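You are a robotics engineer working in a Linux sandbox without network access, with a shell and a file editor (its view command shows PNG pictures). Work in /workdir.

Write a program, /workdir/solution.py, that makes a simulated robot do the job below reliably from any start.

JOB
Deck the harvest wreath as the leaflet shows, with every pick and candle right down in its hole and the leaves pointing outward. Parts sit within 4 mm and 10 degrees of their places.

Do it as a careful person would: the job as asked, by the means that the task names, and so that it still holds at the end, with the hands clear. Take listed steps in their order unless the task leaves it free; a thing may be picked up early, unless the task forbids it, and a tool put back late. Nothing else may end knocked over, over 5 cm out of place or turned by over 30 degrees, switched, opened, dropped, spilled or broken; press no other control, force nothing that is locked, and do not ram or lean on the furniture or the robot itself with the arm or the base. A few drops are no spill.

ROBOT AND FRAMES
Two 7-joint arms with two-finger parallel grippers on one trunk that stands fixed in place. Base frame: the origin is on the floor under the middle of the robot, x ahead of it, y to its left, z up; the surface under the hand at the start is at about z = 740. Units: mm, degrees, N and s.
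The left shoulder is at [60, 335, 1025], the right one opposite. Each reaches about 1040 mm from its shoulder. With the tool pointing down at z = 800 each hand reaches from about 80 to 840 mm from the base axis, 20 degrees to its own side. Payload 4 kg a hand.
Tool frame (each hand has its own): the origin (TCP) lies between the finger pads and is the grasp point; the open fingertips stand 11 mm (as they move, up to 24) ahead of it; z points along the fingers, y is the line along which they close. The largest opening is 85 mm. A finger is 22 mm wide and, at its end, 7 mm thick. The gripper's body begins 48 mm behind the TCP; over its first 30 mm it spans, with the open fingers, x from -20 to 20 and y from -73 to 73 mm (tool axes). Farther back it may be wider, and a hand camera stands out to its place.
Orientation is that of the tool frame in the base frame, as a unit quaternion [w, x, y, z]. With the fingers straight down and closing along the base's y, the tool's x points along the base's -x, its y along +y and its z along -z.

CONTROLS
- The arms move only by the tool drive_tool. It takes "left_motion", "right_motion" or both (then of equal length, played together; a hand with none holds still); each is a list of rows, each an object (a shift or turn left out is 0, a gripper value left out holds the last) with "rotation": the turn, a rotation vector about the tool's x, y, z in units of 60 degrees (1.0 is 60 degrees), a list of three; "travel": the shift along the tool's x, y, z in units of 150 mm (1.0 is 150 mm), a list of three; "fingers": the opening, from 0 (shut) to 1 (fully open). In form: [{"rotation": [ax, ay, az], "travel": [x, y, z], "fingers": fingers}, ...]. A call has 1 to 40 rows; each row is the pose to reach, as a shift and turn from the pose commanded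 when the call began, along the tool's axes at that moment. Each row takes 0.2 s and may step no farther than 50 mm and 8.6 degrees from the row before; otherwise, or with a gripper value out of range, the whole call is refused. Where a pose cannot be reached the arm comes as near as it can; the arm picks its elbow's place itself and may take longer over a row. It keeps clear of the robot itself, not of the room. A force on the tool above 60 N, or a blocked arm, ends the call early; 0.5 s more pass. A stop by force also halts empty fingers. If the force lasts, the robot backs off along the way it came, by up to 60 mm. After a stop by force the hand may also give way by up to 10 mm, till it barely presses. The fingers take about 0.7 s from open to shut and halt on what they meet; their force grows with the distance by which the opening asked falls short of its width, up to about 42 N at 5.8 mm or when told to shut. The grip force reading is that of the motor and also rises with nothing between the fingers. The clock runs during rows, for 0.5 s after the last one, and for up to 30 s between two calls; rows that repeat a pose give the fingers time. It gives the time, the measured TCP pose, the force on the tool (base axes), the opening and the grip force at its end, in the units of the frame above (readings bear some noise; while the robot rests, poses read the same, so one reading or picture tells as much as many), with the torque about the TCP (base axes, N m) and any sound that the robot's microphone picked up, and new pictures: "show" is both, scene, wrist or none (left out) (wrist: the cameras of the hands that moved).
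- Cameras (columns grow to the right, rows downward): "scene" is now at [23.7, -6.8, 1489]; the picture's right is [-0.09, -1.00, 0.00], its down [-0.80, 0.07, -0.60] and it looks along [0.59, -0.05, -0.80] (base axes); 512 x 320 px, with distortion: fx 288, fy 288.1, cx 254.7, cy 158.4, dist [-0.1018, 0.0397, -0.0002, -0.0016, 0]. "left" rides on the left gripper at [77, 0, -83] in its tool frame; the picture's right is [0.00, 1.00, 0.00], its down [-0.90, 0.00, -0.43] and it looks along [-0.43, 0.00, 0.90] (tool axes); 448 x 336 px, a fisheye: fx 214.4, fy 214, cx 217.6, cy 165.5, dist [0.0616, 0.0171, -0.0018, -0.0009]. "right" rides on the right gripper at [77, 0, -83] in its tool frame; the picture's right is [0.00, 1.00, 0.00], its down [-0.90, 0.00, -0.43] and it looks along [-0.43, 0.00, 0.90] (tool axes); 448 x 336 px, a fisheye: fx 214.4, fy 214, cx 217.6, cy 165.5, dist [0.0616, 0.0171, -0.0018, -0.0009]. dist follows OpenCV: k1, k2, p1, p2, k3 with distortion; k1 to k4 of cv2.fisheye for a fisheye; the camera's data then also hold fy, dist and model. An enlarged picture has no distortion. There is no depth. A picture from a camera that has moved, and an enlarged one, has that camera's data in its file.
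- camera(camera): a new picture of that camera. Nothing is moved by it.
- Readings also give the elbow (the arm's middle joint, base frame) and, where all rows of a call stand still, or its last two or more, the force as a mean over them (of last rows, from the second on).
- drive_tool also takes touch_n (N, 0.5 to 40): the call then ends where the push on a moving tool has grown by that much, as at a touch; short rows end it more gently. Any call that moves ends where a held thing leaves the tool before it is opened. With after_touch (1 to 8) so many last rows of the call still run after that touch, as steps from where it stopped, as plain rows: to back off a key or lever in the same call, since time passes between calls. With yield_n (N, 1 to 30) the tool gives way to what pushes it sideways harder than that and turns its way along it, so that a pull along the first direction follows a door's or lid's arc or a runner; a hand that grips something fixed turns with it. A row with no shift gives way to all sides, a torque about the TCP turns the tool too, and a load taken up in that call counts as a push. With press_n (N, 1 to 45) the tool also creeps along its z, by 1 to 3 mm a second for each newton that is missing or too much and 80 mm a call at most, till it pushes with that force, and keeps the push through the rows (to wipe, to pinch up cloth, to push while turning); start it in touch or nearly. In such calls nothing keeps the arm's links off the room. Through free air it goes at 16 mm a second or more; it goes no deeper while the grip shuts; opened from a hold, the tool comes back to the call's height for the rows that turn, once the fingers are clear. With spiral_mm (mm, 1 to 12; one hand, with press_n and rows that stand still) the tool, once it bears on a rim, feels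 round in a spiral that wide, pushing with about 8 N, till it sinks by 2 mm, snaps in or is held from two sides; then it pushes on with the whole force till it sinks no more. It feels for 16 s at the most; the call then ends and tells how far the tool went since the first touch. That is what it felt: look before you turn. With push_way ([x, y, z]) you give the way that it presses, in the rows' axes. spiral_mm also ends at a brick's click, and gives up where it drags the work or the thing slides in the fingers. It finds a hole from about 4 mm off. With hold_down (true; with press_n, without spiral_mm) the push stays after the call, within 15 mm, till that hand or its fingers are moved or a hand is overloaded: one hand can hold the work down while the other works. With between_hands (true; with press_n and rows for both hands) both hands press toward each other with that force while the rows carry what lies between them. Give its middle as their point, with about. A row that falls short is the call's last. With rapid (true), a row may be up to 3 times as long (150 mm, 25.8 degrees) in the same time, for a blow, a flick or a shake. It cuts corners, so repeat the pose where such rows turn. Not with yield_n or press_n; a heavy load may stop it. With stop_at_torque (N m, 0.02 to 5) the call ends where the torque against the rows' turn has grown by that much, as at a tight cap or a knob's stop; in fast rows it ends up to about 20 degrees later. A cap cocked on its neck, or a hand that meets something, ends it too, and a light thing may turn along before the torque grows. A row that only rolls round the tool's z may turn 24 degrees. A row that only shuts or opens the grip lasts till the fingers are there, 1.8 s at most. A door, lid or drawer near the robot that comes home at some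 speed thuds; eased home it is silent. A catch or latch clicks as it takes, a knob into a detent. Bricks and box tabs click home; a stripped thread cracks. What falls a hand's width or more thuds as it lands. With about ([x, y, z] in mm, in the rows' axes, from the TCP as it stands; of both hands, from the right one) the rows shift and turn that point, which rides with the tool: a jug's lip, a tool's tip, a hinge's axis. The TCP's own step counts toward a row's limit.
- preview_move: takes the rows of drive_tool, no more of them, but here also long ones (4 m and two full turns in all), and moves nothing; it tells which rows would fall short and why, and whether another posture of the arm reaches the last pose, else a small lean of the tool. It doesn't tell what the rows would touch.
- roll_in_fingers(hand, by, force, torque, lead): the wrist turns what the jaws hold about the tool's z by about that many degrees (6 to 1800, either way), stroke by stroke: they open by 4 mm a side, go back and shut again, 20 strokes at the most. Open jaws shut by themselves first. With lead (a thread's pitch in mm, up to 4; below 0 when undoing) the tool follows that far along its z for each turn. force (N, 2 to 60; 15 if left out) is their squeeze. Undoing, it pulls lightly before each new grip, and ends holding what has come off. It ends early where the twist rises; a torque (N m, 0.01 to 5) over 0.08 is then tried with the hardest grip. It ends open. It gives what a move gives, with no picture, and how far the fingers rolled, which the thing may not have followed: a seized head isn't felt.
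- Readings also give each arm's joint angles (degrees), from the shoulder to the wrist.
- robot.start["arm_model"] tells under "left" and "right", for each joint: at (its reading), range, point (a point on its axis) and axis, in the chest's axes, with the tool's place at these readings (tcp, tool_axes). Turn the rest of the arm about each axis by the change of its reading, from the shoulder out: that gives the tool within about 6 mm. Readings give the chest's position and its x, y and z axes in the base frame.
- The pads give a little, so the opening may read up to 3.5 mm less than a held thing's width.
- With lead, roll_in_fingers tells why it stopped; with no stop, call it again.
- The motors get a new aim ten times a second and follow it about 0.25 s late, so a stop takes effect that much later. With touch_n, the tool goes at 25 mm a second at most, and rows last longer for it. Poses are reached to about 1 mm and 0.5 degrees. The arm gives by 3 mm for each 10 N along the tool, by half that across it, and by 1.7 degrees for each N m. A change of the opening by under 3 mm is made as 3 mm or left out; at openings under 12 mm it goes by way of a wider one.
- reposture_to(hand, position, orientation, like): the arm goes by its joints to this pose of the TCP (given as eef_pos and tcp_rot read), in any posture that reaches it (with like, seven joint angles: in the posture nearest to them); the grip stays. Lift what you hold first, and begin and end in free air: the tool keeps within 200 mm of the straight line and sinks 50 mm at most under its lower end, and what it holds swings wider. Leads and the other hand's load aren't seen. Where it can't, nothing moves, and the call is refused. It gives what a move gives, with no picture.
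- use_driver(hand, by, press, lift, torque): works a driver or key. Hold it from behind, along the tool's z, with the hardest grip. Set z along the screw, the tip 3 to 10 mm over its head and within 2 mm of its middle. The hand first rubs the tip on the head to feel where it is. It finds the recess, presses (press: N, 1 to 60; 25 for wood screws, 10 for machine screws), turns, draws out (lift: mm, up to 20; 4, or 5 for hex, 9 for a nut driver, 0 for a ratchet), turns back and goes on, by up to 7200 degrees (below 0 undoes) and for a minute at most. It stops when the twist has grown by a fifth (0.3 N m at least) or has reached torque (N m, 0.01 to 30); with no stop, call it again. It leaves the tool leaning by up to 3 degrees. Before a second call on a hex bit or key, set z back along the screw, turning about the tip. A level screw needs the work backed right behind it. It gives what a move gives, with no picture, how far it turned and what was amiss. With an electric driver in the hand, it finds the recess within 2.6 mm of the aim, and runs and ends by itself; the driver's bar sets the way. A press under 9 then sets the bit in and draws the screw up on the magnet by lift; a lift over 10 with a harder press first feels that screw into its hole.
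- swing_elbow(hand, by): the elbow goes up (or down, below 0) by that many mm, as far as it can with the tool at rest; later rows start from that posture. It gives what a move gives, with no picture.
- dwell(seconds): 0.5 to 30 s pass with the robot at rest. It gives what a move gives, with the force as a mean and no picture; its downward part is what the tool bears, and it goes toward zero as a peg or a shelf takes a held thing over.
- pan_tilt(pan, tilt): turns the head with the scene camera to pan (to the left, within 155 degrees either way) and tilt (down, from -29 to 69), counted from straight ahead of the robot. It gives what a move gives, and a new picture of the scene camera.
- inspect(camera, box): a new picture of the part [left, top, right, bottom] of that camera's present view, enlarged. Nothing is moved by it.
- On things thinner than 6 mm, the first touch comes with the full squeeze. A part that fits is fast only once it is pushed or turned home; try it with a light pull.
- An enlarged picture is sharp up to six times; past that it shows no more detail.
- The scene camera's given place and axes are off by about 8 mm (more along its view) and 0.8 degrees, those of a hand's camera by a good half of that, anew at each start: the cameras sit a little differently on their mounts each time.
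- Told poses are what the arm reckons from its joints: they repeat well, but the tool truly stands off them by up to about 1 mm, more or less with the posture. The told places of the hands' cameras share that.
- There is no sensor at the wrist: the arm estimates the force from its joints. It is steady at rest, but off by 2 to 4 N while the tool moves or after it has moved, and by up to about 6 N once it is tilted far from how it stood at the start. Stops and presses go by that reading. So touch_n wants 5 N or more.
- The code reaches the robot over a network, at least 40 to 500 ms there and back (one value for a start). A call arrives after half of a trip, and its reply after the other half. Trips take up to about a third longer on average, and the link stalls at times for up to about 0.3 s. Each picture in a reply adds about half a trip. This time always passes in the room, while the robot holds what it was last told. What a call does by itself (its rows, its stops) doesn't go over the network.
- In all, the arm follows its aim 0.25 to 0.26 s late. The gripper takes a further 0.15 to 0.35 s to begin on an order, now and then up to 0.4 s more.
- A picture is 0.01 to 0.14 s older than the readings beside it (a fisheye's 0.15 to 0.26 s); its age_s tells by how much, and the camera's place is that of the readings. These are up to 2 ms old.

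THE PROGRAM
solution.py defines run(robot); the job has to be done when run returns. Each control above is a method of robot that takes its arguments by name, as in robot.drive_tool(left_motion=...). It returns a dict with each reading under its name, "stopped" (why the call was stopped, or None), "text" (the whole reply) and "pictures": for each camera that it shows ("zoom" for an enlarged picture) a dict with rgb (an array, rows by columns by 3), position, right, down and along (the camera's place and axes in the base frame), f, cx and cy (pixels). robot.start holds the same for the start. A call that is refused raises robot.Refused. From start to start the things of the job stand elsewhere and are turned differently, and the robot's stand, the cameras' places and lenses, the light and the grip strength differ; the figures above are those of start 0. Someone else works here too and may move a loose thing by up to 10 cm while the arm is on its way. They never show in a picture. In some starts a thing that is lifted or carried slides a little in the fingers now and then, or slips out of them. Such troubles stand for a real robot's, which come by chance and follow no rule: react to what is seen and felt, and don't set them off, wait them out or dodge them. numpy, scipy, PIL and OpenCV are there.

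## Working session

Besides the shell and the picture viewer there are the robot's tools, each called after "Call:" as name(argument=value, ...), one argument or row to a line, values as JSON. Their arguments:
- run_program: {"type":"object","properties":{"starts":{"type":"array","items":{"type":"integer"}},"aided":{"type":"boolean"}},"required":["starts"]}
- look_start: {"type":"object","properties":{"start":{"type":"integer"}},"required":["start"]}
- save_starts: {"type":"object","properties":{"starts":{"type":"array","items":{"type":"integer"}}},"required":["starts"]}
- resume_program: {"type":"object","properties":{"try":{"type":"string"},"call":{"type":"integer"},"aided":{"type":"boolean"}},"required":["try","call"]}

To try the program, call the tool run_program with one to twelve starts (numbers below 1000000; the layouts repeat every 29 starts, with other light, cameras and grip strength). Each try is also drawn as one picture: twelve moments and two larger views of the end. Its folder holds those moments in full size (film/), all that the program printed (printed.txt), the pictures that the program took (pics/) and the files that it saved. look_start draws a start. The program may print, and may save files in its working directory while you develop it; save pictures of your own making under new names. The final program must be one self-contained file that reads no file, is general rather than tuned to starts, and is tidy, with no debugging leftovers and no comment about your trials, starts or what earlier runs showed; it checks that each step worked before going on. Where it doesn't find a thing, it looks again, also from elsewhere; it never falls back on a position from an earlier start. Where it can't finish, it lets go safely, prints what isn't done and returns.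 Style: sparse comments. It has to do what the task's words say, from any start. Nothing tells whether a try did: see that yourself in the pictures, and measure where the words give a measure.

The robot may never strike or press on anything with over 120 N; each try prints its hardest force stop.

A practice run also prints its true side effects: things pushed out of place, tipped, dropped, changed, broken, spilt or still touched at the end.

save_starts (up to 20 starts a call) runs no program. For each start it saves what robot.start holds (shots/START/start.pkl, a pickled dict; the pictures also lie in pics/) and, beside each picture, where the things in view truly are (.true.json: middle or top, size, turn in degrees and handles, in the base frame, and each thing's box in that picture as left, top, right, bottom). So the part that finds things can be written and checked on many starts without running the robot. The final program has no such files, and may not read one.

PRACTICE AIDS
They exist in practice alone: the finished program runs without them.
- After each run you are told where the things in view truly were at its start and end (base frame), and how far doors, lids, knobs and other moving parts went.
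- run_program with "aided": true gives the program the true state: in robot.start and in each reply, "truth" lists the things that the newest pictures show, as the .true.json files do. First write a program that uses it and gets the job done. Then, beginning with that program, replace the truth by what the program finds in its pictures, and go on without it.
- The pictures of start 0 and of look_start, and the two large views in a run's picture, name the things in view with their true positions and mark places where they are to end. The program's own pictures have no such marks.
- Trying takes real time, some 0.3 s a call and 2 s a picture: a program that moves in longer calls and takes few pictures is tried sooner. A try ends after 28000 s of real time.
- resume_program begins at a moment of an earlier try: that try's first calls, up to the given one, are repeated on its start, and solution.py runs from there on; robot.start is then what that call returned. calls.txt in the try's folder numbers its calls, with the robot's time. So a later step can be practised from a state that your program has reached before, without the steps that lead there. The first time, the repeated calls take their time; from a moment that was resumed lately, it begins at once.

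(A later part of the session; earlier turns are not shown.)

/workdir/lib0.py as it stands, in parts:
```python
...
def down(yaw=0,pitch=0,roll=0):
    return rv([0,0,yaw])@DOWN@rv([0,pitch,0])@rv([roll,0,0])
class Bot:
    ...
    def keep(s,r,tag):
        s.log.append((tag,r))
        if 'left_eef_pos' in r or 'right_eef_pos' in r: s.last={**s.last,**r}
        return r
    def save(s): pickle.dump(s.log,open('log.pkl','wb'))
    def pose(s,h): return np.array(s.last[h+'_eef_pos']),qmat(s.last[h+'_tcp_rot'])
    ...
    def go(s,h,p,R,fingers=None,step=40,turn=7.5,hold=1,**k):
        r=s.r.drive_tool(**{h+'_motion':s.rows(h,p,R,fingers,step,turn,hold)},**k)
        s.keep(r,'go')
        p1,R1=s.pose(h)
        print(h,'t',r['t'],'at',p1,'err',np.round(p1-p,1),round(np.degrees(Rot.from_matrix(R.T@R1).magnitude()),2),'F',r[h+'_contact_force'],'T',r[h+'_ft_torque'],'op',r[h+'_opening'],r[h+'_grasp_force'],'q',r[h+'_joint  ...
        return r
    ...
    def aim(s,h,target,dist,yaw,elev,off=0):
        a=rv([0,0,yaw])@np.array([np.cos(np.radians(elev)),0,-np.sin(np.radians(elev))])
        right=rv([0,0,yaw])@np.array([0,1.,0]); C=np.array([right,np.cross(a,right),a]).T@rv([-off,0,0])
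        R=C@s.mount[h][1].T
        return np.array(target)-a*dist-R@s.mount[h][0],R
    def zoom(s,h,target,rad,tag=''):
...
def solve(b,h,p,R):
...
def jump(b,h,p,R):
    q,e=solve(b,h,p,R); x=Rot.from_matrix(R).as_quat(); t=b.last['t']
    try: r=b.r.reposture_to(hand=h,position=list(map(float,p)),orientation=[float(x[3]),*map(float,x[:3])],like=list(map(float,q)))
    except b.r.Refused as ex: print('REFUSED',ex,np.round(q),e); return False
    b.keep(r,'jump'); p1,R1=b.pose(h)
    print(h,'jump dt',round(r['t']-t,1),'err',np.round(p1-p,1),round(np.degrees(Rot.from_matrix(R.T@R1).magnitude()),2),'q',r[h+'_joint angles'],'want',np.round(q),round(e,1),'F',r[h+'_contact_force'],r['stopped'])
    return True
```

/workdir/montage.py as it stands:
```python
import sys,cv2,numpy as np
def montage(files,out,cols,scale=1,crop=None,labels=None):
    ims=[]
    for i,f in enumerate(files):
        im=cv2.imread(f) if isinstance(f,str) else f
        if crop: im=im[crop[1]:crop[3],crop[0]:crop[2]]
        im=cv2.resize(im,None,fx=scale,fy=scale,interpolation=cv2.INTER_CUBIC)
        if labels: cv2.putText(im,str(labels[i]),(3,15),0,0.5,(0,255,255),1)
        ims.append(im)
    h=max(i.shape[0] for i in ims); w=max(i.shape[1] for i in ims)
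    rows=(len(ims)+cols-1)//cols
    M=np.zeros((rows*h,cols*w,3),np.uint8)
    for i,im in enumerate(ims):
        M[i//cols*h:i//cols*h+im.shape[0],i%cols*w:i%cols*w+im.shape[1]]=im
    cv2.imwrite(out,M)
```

Call:
run_program(
  starts=[0],
)

```text
start 0: the program ran to its end; ended at 92 s after 30 calls; force stops 0; side effects: none; picture: runs/005_start0/film.png
truly, at the start (base frame, mm): vine wreath ring middle [607.0, -6.0, 762.0], turned -90.0 degrees; beeswax candle middle [646.0, 269.0, 792.0], turned -90.0 degrees; red leaf pick middle [486.0, 261.0, 763.0], turned -33.0 degrees; orange pumpkin pick middle [410.0, 132.0, 766.0], turned -136.0 degrees; pine cone pick middle [641.0, 184.0, 783.0], turned -90.0 degrees; beeswax candle middle [711.0, 270.0, 792.0], turned -90.0 degrees; yellow leaf pick middle [571.0, 287.0, 779.0], turned 0.0 degrees; white pumpkin pick middle [571.0, 184.0, 777.0], turned -90.0 degrees; pine cone pick middle [711.0, 185.0, 783.0], turned -90.0 degrees; beeswax candle middle [647.0, -281.0, 792.0], turned -90.0 degrees; red leaf pick middle [422.0, -371.0, 745.0], turned 179.0 degrees; orange pumpkin pick middle [444.0, -218.0, 766.0], turned -117.0 degrees; pine cone pick middle [642.0, -196.0, 783.0], turned -90.0 degrees; beeswax candle middle [712.0, -280.0, 792.0], turned -90.0 degrees; yellow leaf pick middle [501.0, -357.0, 745.0], turned 98.0 degrees; white pumpkin pick middle [553.0, -151.0, 764.0], turned -178.0 degrees
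truly, at the end (base frame, mm): vine wreath ring middle [607.0, -6.0, 762.0], turned -90.0 degrees; beeswax candle middle [646.0, 269.0, 792.0], turned -90.0 degrees; red leaf pick middle [486.0, 261.0, 763.0], turned -33.0 degrees; orange pumpkin pick middle [410.0, 132.0, 766.0], turned -136.0 degrees; pine cone pick middle [641.0, 184.0, 783.0], turned -90.0 degrees; beeswax candle middle [711.0, 270.0, 792.0], turned -90.0 degrees; yellow leaf pick middle [571.0, 287.0, 779.0], turned 0.0 degrees; white pumpkin pick middle [571.0, 184.0, 777.0], turned -90.0 degrees; pine cone pick middle [711.0, 185.0, 783.0], turned -90.0 degrees; beeswax candle middle [647.0, -281.0, 792.0], turned -90.0 degrees; red leaf pick middle [422.0, -371.0, 745.0], turned 179.0 degrees; orange pumpkin pick middle [444.0, -218.0, 766.0], turned -117.0 degrees; pine cone pick middle [642.0, -196.0, 783.0], turned -90.0 degrees; beeswax candle middle [712.0, -280.0, 792.0], turned -90.0 degrees; yellow leaf pick middle [501.0, -357.0, 745.0], turned 98.0 degrees; white pumpkin pick middle [553.0, -151.0, 764.0], turned -178.0 degrees
4 q [23.8, 53.4, -34.9, 32.9, 28.1, 98.2, -102.3] want [  23.   54.  -36.   33.   29.   98. -103.] 0.0 F [-0.3, -1.1, 1.3] None
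zoom ring [130.  22. 305. 197.] 2.14 times; it has an f, cx and cy of its own
right jump dt 4.1 err [ 0.2 -0.5 -0.1] 0.32 q [12.9, 48.3, -36.6, 55.7, 26.9, 83.6, -152.9] want [  13.   48.  -35.   56.   26.   83. -152.] 0.0 F [-1.7, -0.1, 0.5] None
zoom ring [122.  70. 315. 263.] 2.06 times; it has an f, cx and cy of its own
right jump dt 17.3 err [ 0.  -0.2  0.2] 0.2 q [-38.4, 19.9, -60.0, 86.3, 17.3, 83.8, 158.1] want [-38.  20. -59.  87.  17.  83. 159.] 0.0 F [1.0, -1.0, -0.5] None
right t 47.1 at [ 399.7 -420.  1099.6] err [-0.3  0.  -0.4] 0.26 F [-0.3, -2.2, 0.7] T [0.23, -0.14, 0.05] op 85.3 0.0 q [-72.8, 18.0, -76.9, 89.6, 17.5, 86.3, 175.5] None
REFUSED it found no way there; nothing moved [ 36.  92. -28.   4.  20. 115. 165.] 339.21095447718244
left jump dt 5.5 err [-0.1 -0.5 -0.5] 0.33 q [14.9, 46.7, -47.0, 65.8, 36.3, 77.6, 121.8] want [ 15.  47. -47.  66.  37.  78. 122.] 0.0 F [-0.9, 2.8, -1.3] None
zoom ring [122.  69. 315. 263.] 2.05 times; it has an f, cx and cy of its own
left jump dt 15.6 err [ 0.1  0.1 -0.2] 0.43 q [29.6, 61.7, -21.6, 21.4, 23.4, 108.1, -156.0] want [  29.   62.  -25.   22.   26.  108. -157.] 0.0 F [0.0, 0.8, -3.3] None
zoom ring [121.  70. 314. 263.] 2.06 times; it has an f, cx and cy of its own
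left jump dt 4.3 err [-0.1 -0.5  0. ] 0.13 q [26.4, 55.2, -34.4, 36.5, 33.0, 94.8, -105.3] want [  26.   55.  -36.   37.   34.   95. -106.] 0.0 F [-1.8, 3.5, -0.9] None
zoom ring [121.  31. 314. 224.] 1.95 times; it has an f, cx and cy of its own
left jump dt 4.8 err [ 0.   0.2 -0.2] 0.29 q [21.1, 55.9, -36.0, 38.4, 32.8, 87.5, -42.6] want [ 21.  56. -36.  39.  33.  87. -43.] 0.0 F [-0.7, 0.3, -2.3] None
zoom ring [121.  68. 314. 262.] 2.05 times; it has an f, cx and cy of its own
left jump dt 4.6 err [ 0.3 -0.2  0.2] 0.38 q [19.1, 52.0, -40.4, 38.1, 30.7, 96.2, 17.1] want [ 19.  51. -38.  39.  29.  95.  18.] 0.0 F [-1.6, 1.7, -3.7] None
zoom ring [129.  21. 305. 197.] 2.12 times; it has an f, cx and cy of its own
left jump dt 3.9 err [ 0.2 -0.9  0.1] 0.25 q [25.6, 58.3, -40.5, 34.9, 33.1, 93.4, 62.6] want [ 26.  58. -40.  36.  32.  93.  63.] 0.0 F [-1.0, 1.3, -2.8] None
zoom ring [121.  70. 314. 262.] 2.07 times; it has an f, cx and cy of its own
left jump dt 6.4 err [-0.1  0.3  0.2] 0.34 q [-37.7, 19.4, -58.3, 86.3, 16.3, 83.6, 158.9] want [-38.  20. -59.  86.  17.  84. 158.] 0.0 F [1.7, 0.0, -2.5] None
```

```bash
cd /workdir; head -8 runs/005_start0/printed.txt | cut -c1-250;  python3 -c "
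from montage import *
import glob
f=sorted(glob.glob('runs/005_start0/pics/*zoom.png'));print(len(f))
montage(f[:8],'v/a.png',4,1)
"
```

```text
left t 2.8 at [ 399.8  419.8 1100.3] err [-0.2 -0.2  0.3] 0.16 F [-1.2, 0.6, -3.4] T [0.13, -0.22, 0.13] op 85.3 0.1 q [-72.8, 18.1, -77.1, 89.4, 17.6, 86.5, 175.2] None
REFUSED it found no way there; nothing moved [ 34.  92. -28.   4.  20. 115. 165.] 325.61111054396923
right jump dt 3.1 err [-0.3 -0.1 -0.3] 0.12 q [13.1, 45.9, -47.5, 67.8, 36.4, 76.8, 122.0] want [ 13.  46. -47.  68.  36.  77. 122.] 0.0 F [-0.7, -1.3, 0.4] None
zoom ring [121.  70. 314. 263.] 2.06 times; it has an f, cx and cy of its own
right jump dt 3.9 err [-0.1 -0.2 -0.4] 0.38 q [14.2, 55.6, -43.1, 42.5, 24.3, 88.6, 78.5] want [ 14.  56. -44.  43.  25.  88.  78.] 0.0 F [0.3, -1.1, -0.1] None
zoom ring [121.  69. 315. 262.] 2.06 times; it has an f, cx and cy of its own
right jump dt 4.8 err [-0.1  0.3 -0.1] 0.37 q [12.8, 47.8, -39.1, 54.6, 26.3, 80.2, 16.5] want [ 12.  48. -41.  55.  28.  80.  15.] 0.0 F [-0.5, -1.2, 0.7] None
zoom ring [122.  32. 315. 225.] 1.95 times; it has an f, cx and cy of its own
12
```

View /workdir/v/a.png

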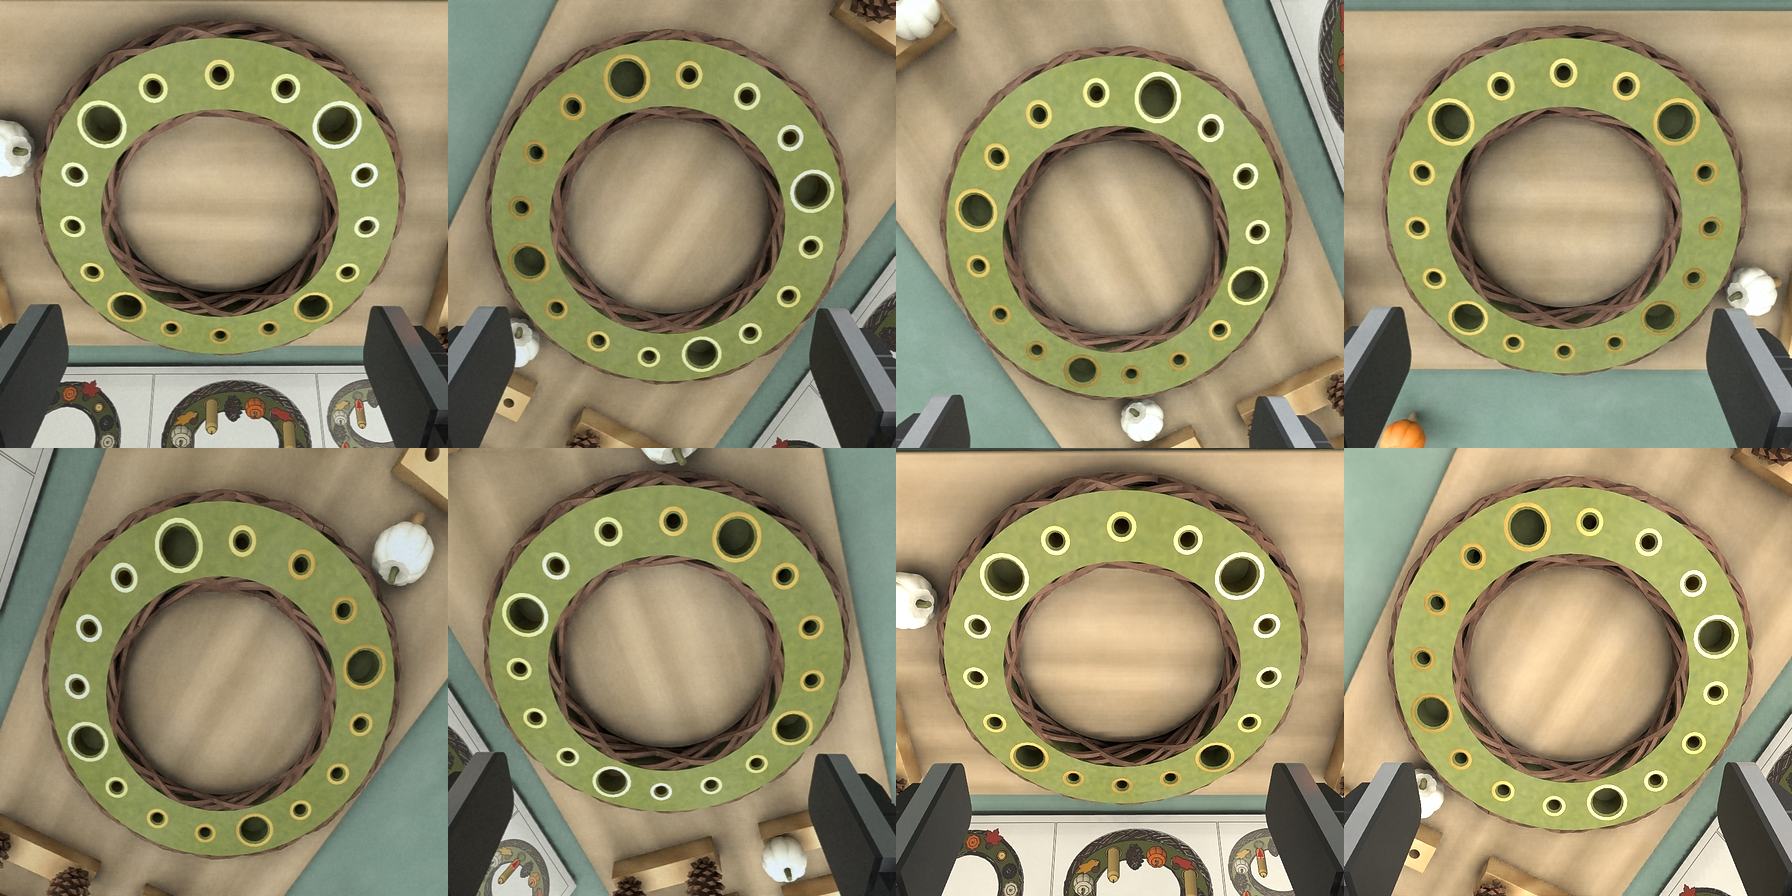

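```bash
cd /workdir; cat > e2.py <<'E'
def run(robot):
    b=Bot(robot)
    S=np.array([450,0,980.])
    jump(b,'left',[430,250,1050],down(-90))
    # camera hand looks horizontally toward +y
    p,R=b.aim('right',S+[0,0,-10],230,90,5,12)
    print(p,R)
    R2=b.aim('right',S+[0,0,-10],230,90,5,0)
    jump(b,'right',p,R)
    def show(tag,yaws,rad=45,dz=-10):
        for y in yaws:
            b.go('left',S,down(y),hold=2)
            b.zoom('right',S+[0,0,dz],rad,f'{tag} {y}')
    # gripper
    jump(b,'left',S,down(-90))
    for op in(85,40,15):
        b.go('left',S,down(-90),op,hold=5)
        b.zoom('right',S+[0,0,40],100,f'grip {op}')
    b.go('left',S,down(-180),85,hold=5)
    r=b.keep(robot.camera(camera='right'),'cam')
    b.go('left',S,down(-90),85,hold=5)
    r=b.keep(robot.camera(camera='right'),'cam')
    b.keep(robot.camera(camera='scene'),'cam')
    def take(x,y,z,yaw,op):
        b.go('left',[x,y,950],down(yaw),op)
        b.go('left',[x,y,z],down(yaw),op,step=15,hold=2)
        b.zoom('left',[x,y,z],40,'pre')
        b.go('left',[x,y,z],down(yaw),0,hold=6)
        b.zoom('left',[x,y,z],40,'held')
        b.go('left',[x,y,z+30],down(yaw),0,step=8)
        b.go('left',[x,y,950],down(yaw),0)
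        b.zoom('left',[x,y,950],40,'held')
    def put(x,y,z,yaw,op):
        b.go('left',[x,y,950],down(yaw))
        b.go('left',[x,y,z+30],down(yaw),step=30,hold=2)
        b.go('left',[x,y,z],down(yaw),step=5,hold=2,touch_n=8)
        b.go('left',b.pose('left')[0],down(yaw),op,hold=4)
        b.go('left',[x,y,950],down(yaw),op,step=20)
    for tag,a,rad in(('pumpkin',(571,184,788,0,55),42),('leaf',(571,269,786,-90,35),45),('cone',(641,184,800,0,55),45),('candle',(646,269,820,0,45),60)):
        take(*a)
        show(tag,[0,-30,-60,-90,-120,-150,-180,-210,-240,-270],rad,-20 if tag=='candle' else -8)
        b.go('left',S,down(-130))
        put(*a)
    b.save()
E
cat lib0.py e2.py > solution.py; python3 - <<'E'
from lib0 import *
import pickle
class R: start=pickle.load(open('shots/0/start.pkl','rb'))
b=Bot.__new__(Bot); b.r=R; b.last=R.start; b.mount={}
for h in('left','right'):
    p,Rm=b.pose(h); c=R.start['pictures'][h]
    b.mount[h]=(Rm.T@(c['position']-p),Rm.T@np.array([c['right'],c['down'],c['along']]).T)
S=np.array([450,0,980.])
for yaw in (90,60,45):
  for el in (5,15):
    p,Rm=b.aim('right',S+[0,0,-10],230,yaw,el,12); print(yaw,el,np.round(p),np.round(Rm[:,2],2),np.round(Rm[:,0],2),solve(b,'right',p,Rm))
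E
```

```text
90 5 [ 450. -126. 1037.] [-0.    0.95 -0.32] [-0.   -0.32 -0.95] (array([-35.54029353,  35.02701888, -32.06612892, 112.33606126,
       -59.80774121,  67.32003222, -43.2114771 ]), np.float64(5.405011065780325e-13))
90 15 [ 450. -112. 1058.] [-0.    0.88 -0.48] [-0.   -0.48 -0.88] (array([-36.34568568,  27.83304468, -39.27847271, 108.60824274,
       -52.02322604,  62.52297717, -58.85491471]), np.float64(3.2756770930940244e-13))
60 5 [ 387. -109. 1037.] [ 0.47  0.82 -0.32] [-0.16 -0.27 -0.95] (array([ -37.34866391,   14.5024383 ,  -31.33980755,  143.        ,
       -105.2280056 ,   58.6333942 ,  -15.89641989]), np.float64(66.81034737408517))
60 15 [ 394.  -97. 1058.] [ 0.44  0.76 -0.48] [-0.24 -0.41 -0.88] (array([-31.55179991,   0.26466269, -30.00807026, 139.89863172,
       -91.09612987,  50.58243811, -46.91234317]), np.float64(9.500426383972221e-13))
45 5 [ 361.  -89. 1037.] [ 0.67  0.67 -0.32] [-0.22 -0.22 -0.95] (array([-26.94647104,  -7.45686265, -39.23626304, 143.        ,
        40.66920663, -56.08458504, 160.66453863]), np.float64(212.71355326989237))
45 15 [ 370.  -79. 1058.] [ 0.62  0.62 -0.48] [-0.34 -0.34 -0.88] (array([ -27.20327595,  -15.0095084 ,  -39.52074803,  143.        ,
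       -114.75379372,   38.0522545 ,  -51.75526091]), np.float64(53.99902708009082))
```

```bash
cd /workdir; sed -i 's/,230,90,5,12)/,255,90,5,12)/' e2.py; cat lib0.py e2.py > solution.py
```

```text
(no output)
```

Call:
run_program(
  starts=[0],
)

```text
start 0: the program ran to its end; ended at 284 s after 150 calls; force stops 0; side effects: none; picture: runs/006_start0/film.png
truly, at the start (base frame, mm): vine wreath ring middle [607.0, -6.0, 762.0], turned -90.0 degrees; beeswax candle middle [646.0, 269.0, 792.0], turned -90.0 degrees; red leaf pick middle [486.0, 261.0, 763.0], turned -33.0 degrees; orange pumpkin pick middle [410.0, 132.0, 766.0], turned -136.0 degrees; pine cone pick middle [641.0, 184.0, 783.0], turned -90.0 degrees; beeswax candle middle [711.0, 270.0, 792.0], turned -90.0 degrees; yellow leaf pick middle [571.0, 287.0, 779.0], turned 0.0 degrees; white pumpkin pick middle [571.0, 184.0, 777.0], turned -90.0 degrees; pine cone pick middle [711.0, 185.0, 783.0], turned -90.0 degrees; beeswax candle middle [647.0, -281.0, 792.0], turned -90.0 degrees; red leaf pick middle [422.0, -371.0, 745.0], turned 179.0 degrees; orange pumpkin pick middle [444.0, -218.0, 766.0], turned -117.0 degrees; pine cone pick middle [642.0, -196.0, 783.0], turned -90.0 degrees; beeswax candle middle [712.0, -280.0, 792.0], turned -90.0 degrees; yellow leaf pick middle [501.0, -357.0, 745.0], turned 98.0 degrees; white pumpkin pick middle [553.0, -151.0, 764.0], turned -178.0 degrees
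truly, at the end (base frame, mm): vine wreath ring middle [607.0, -6.0, 762.0], turned -90.0 degrees; beeswax candle middle [645.0, 269.0, 792.0], turned -90.0 degrees; red leaf pick middle [486.0, 261.0, 763.0], turned -32.0 degrees; orange pumpkin pick middle [410.0, 132.0, 766.0], turned -136.0 degrees; pine cone pick middle [641.0, 184.0, 783.0], turned -90.0 degrees; beeswax candle middle [711.0, 270.0, 792.0], turned -90.0 degrees; yellow leaf pick middle [562.0, 285.0, 779.0], turned 28.0 degrees; white pumpkin pick middle [571.0, 184.0, 777.0], turned -74.0 degrees; pine cone pick middle [711.0, 185.0, 783.0], turned -90.0 degrees; beeswax candle middle [647.0, -281.0, 792.0], turned -90.0 degrees; red leaf pick middle [422.0, -371.0, 745.0], turned 179.0 degrees; orange pumpkin pick middle [444.0, -218.0, 766.0], turned -117.0 degrees; pine cone pick middle [642.0, -196.0, 783.0], turned -90.0 degrees; beeswax candle middle [712.0, -280.0, 792.0], turned -90.0 degrees; yellow leaf pick middle [501.0, -357.0, 745.0], turned 98.0 degrees; white pumpkin pick middle [553.0, -151.0, 764.0], turned -178.0 degrees
op 20.7 42.2 q [76.6, 45.0, 72.8, 79.6, -42.7, 85.6, -65.9] None
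zoom candle -120 [168.  62. 268. 162.] 4.11 times; it has an f, cx and cy of its own
left t 254.3 at [ 4.503e+02 -1.000e-01  9.801e+02] err [ 0.3 -0.1  0.1] 0.35 F [-1.2, 2.9, -2.4] T [-0.31, -0.17, 0.04] op 20.7 41.5 q [74.1, 41.5, 64.9, 79.2, -37.1, 82.3, -40.6] None
zoom candle -150 [168.  62. 268. 162.] 4.11 times; it has an f, cx and cy of its own
left t 257.1 at [ 4.494e+02 -3.000e-01  9.800e+02] err [-0.6 -0.3  0. ] 0.16 F [0.1, 1.9, -2.1] T [-0.22, 0.09, 0.18] op 20.7 42.1 q [72.1, 38.9, 58.9, 79.6, -33.2, 79.7, -13.4] None
zoom candle -180 [168.  62. 268. 162.] 4.11 times; it has an f, cx and cy of its own
left t 259.8 at [ 4.500e+02 -3.000e-01  9.801e+02] err [ 0.  -0.3  0.1] 0.29 F [-1.5, 1.4, -1.9] T [-0.12, -0.17, 0.05] op 20.7 41.9 q [68.2, 36.2, 50.0, 79.0, -27.7, 77.4, 12.5] None
zoom candle -210 [168.  62. 268. 162.] 4.11 times; it has an f, cx and cy of its own
left t 262.4 at [4.500e+02 5.000e-01 9.799e+02] err [ 0.   0.5 -0.1] 0.11 F [0.5, 3.2, -0.8] T [-0.39, -0.03, 0.13] op 20.7 41.5 q [65.0, 34.4, 43.3, 79.0, -23.5, 75.8, 39.0] None
zoom candle -240 [168.  62. 268. 162.] 4.11 times; it has an f, cx and cy of its own
left t 265.0 at [ 4.497e+02 -2.000e-01  9.801e+02] err [-0.3 -0.2  0.1] 0.23 F [-1.5, 0.5, -1.4] T [0.21, -0.16, 0.0] op 20.7 41.4 q [61.4, 32.8, 36.5, 79.1, -19.7, 74.3, 65.7] None
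zoom candle -270 [168.  62. 268. 162.] 4.11 times; it has an f, cx and cy of its own
left t 270.4 at [450.6  -0.  979.8] err [ 0.6 -0.  -0.2] 0.33 F [1.2, 1.1, -1.7] T [0.09, 0.08, 0.14] op 20.7 42.3 q [75.8, 43.8, 70.2, 79.4, -40.8, 84.4, -57.3] None
left t 275.0 at [644.7 270.  949.6] err [-1.3  1.  -0.4] 0.34 F [0.2, 2.2, -1.5] T [-0.25, 0.07, -0.01] op 20.7 42.2 q [35.7, 61.1, 84.3, 63.9, -61.5, 97.5, -151.5] None
left t 277.1 at [645.6 268.4 850.2] err [-0.4 -0.6  0.2] 0.16 F [-2.9, 1.5, -2.6] T [-0.05, -0.4, 0.02] op 20.7 41.7 q [37.2, 68.7, 81.5, 71.9, -67.2, 89.0, -147.1] None
left t 279.7 at [645.8 268.8 820.9] err [-0.2 -0.2  0.9] 0.16 F [-2.7, 0.1, 0.4] T [0.07, -0.39, 0.15] op 20.7 42.3 q [37.2, 70.7, 79.7, 73.6, -68.6, 86.1, -146.2] None
left t 281.7 at [645.7 268.7 819.8] err [-0.1 -0.1 -1.1] 0.16 F [-3.1, 0.5, -0.6] T [0.07, -0.42, 0.31] op 45.2 0.1 q [37.2, 70.8, 79.6, 73.6, -68.7, 86.0, -146.2] None
left t 284.1 at [646.5 269.2 950.4] err [0.5 0.2 0.4] 0.16 F [-1.6, 3.1, -4.0] T [-0.3, -0.13, 0.02] op 45.2 0.0 q [35.2, 61.2, 84.2, 63.0, -61.8, 98.1, -151.8] None
```

```bash
cd /workdir; python3 - <<'E'
from montage import *
import pickle
L=pickle.load(open('runs/006_start0/log.pkl','rb'))
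def im(r): return list(r['pictures'].values())[0]['rgb'][:,:,::-1].copy()
g=[im(r) for t,r in L if t.startswith('zoom grip') or t=='cam']
montage(g,'v/a.png',3,1.2)
g=[im(r) for t,r in L if t.startswith('zoom leaf')][:10]
montage(g,'v/b.png',5,0.9)
g=[im(r) for t,r in L if t.startswith('zoom pump')][0:4]+[im(r) for t,r in L if t.startswith('zoom cone')][0:4]+[im(r) for t,r in L if t.startswith('zoom cand')][0:4:2]
montage(g,'v/c.png',5,0.9)
g=[im(r) for t,r in L if t in('zoom pre','zoom held')]
montage(g,'v/d.png',6,0.7)
for t,r in L:
    if t=='go' and 'left_opening' in r and r['left_eef_pos'][2]<900: print(r['left_eef_pos'],r['left_opening'],r['left_contact_force'],r['stopped'])
E
```

```text
[571.3, 184.7, 788.0] 55.1 [-1.4, 2.9, -2.0] None
[571.3, 184.7, 788.2] 36.7 [-0.7, 5.1, -1.8] None
[571.4, 183.0, 818.1] 36.7 [-0.8, 3.5, 0.0] None
[570.4, 184.6, 817.7] 36.0 [-0.2, 1.6, -1.2] None
[571.5, 184.3, 788.2] 36.0 [-0.3, 1.4, -1.0] None
[571.3, 183.5, 788.2] 55.1 [-0.9, 1.0, -1.8] None
[572.4, 273.3, 806.5] 35.4 [-10.0, 5.6, 39.3] None
[571.4, 264.0, 768.5] 58.8 [-0.4, -0.8, 4.0] None
[570.7, 267.2, 793.7] 26.5 [2.1, -0.4, -0.2] stopped in row 4 (left hand): the held thing left the tool; the commanded pose is now the measured one
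[571.3, 268.7, 816.0] 26.5 [-0.7, 1.2, -0.3] None
[571.6, 268.2, 793.5] 26.5 [-1.3, 1.9, -0.2] stopped in row 8 (left hand): the force on the tool changed by as much as was asked; the commanded pose now lies on the row's line, as far along as the tool got
[572.7, 268.1, 795.5] 37.7 [-1.8, 1.2, 0.3] None
[640.8, 183.9, 800.6] 54.7 [-1.3, 1.3, -2.5] None
[640.7, 184.1, 800.0] 33.7 [1.3, 0.6, -0.5] None
[641.2, 184.1, 829.5] 33.7 [-0.1, 1.2, -2.2] None
[640.9, 184.0, 829.6] 33.7 [-0.9, 2.7, -2.1] None
[640.7, 184.3, 800.5] 33.7 [-1.8, 1.2, -2.3] None
[640.7, 184.3, 800.7] 55.8 [-1.8, 1.1, -2.2] None
[647.0, 268.4, 819.3] 44.9 [-2.5, 0.5, -0.8] None
[646.1, 269.2, 820.7] 20.7 [0.8, 0.9, -0.6] None
[645.8, 269.2, 849.7] 20.7 [-0.6, 2.3, -2.8] None
[645.6, 268.4, 850.2] 20.7 [-2.9, 1.5, -2.6] None
[645.8, 268.8, 820.9] 20.7 [-2.7, 0.1, 0.4] None
[645.7, 268.7, 819.8] 45.2 [-3.1, 0.5, -0.6] None
```

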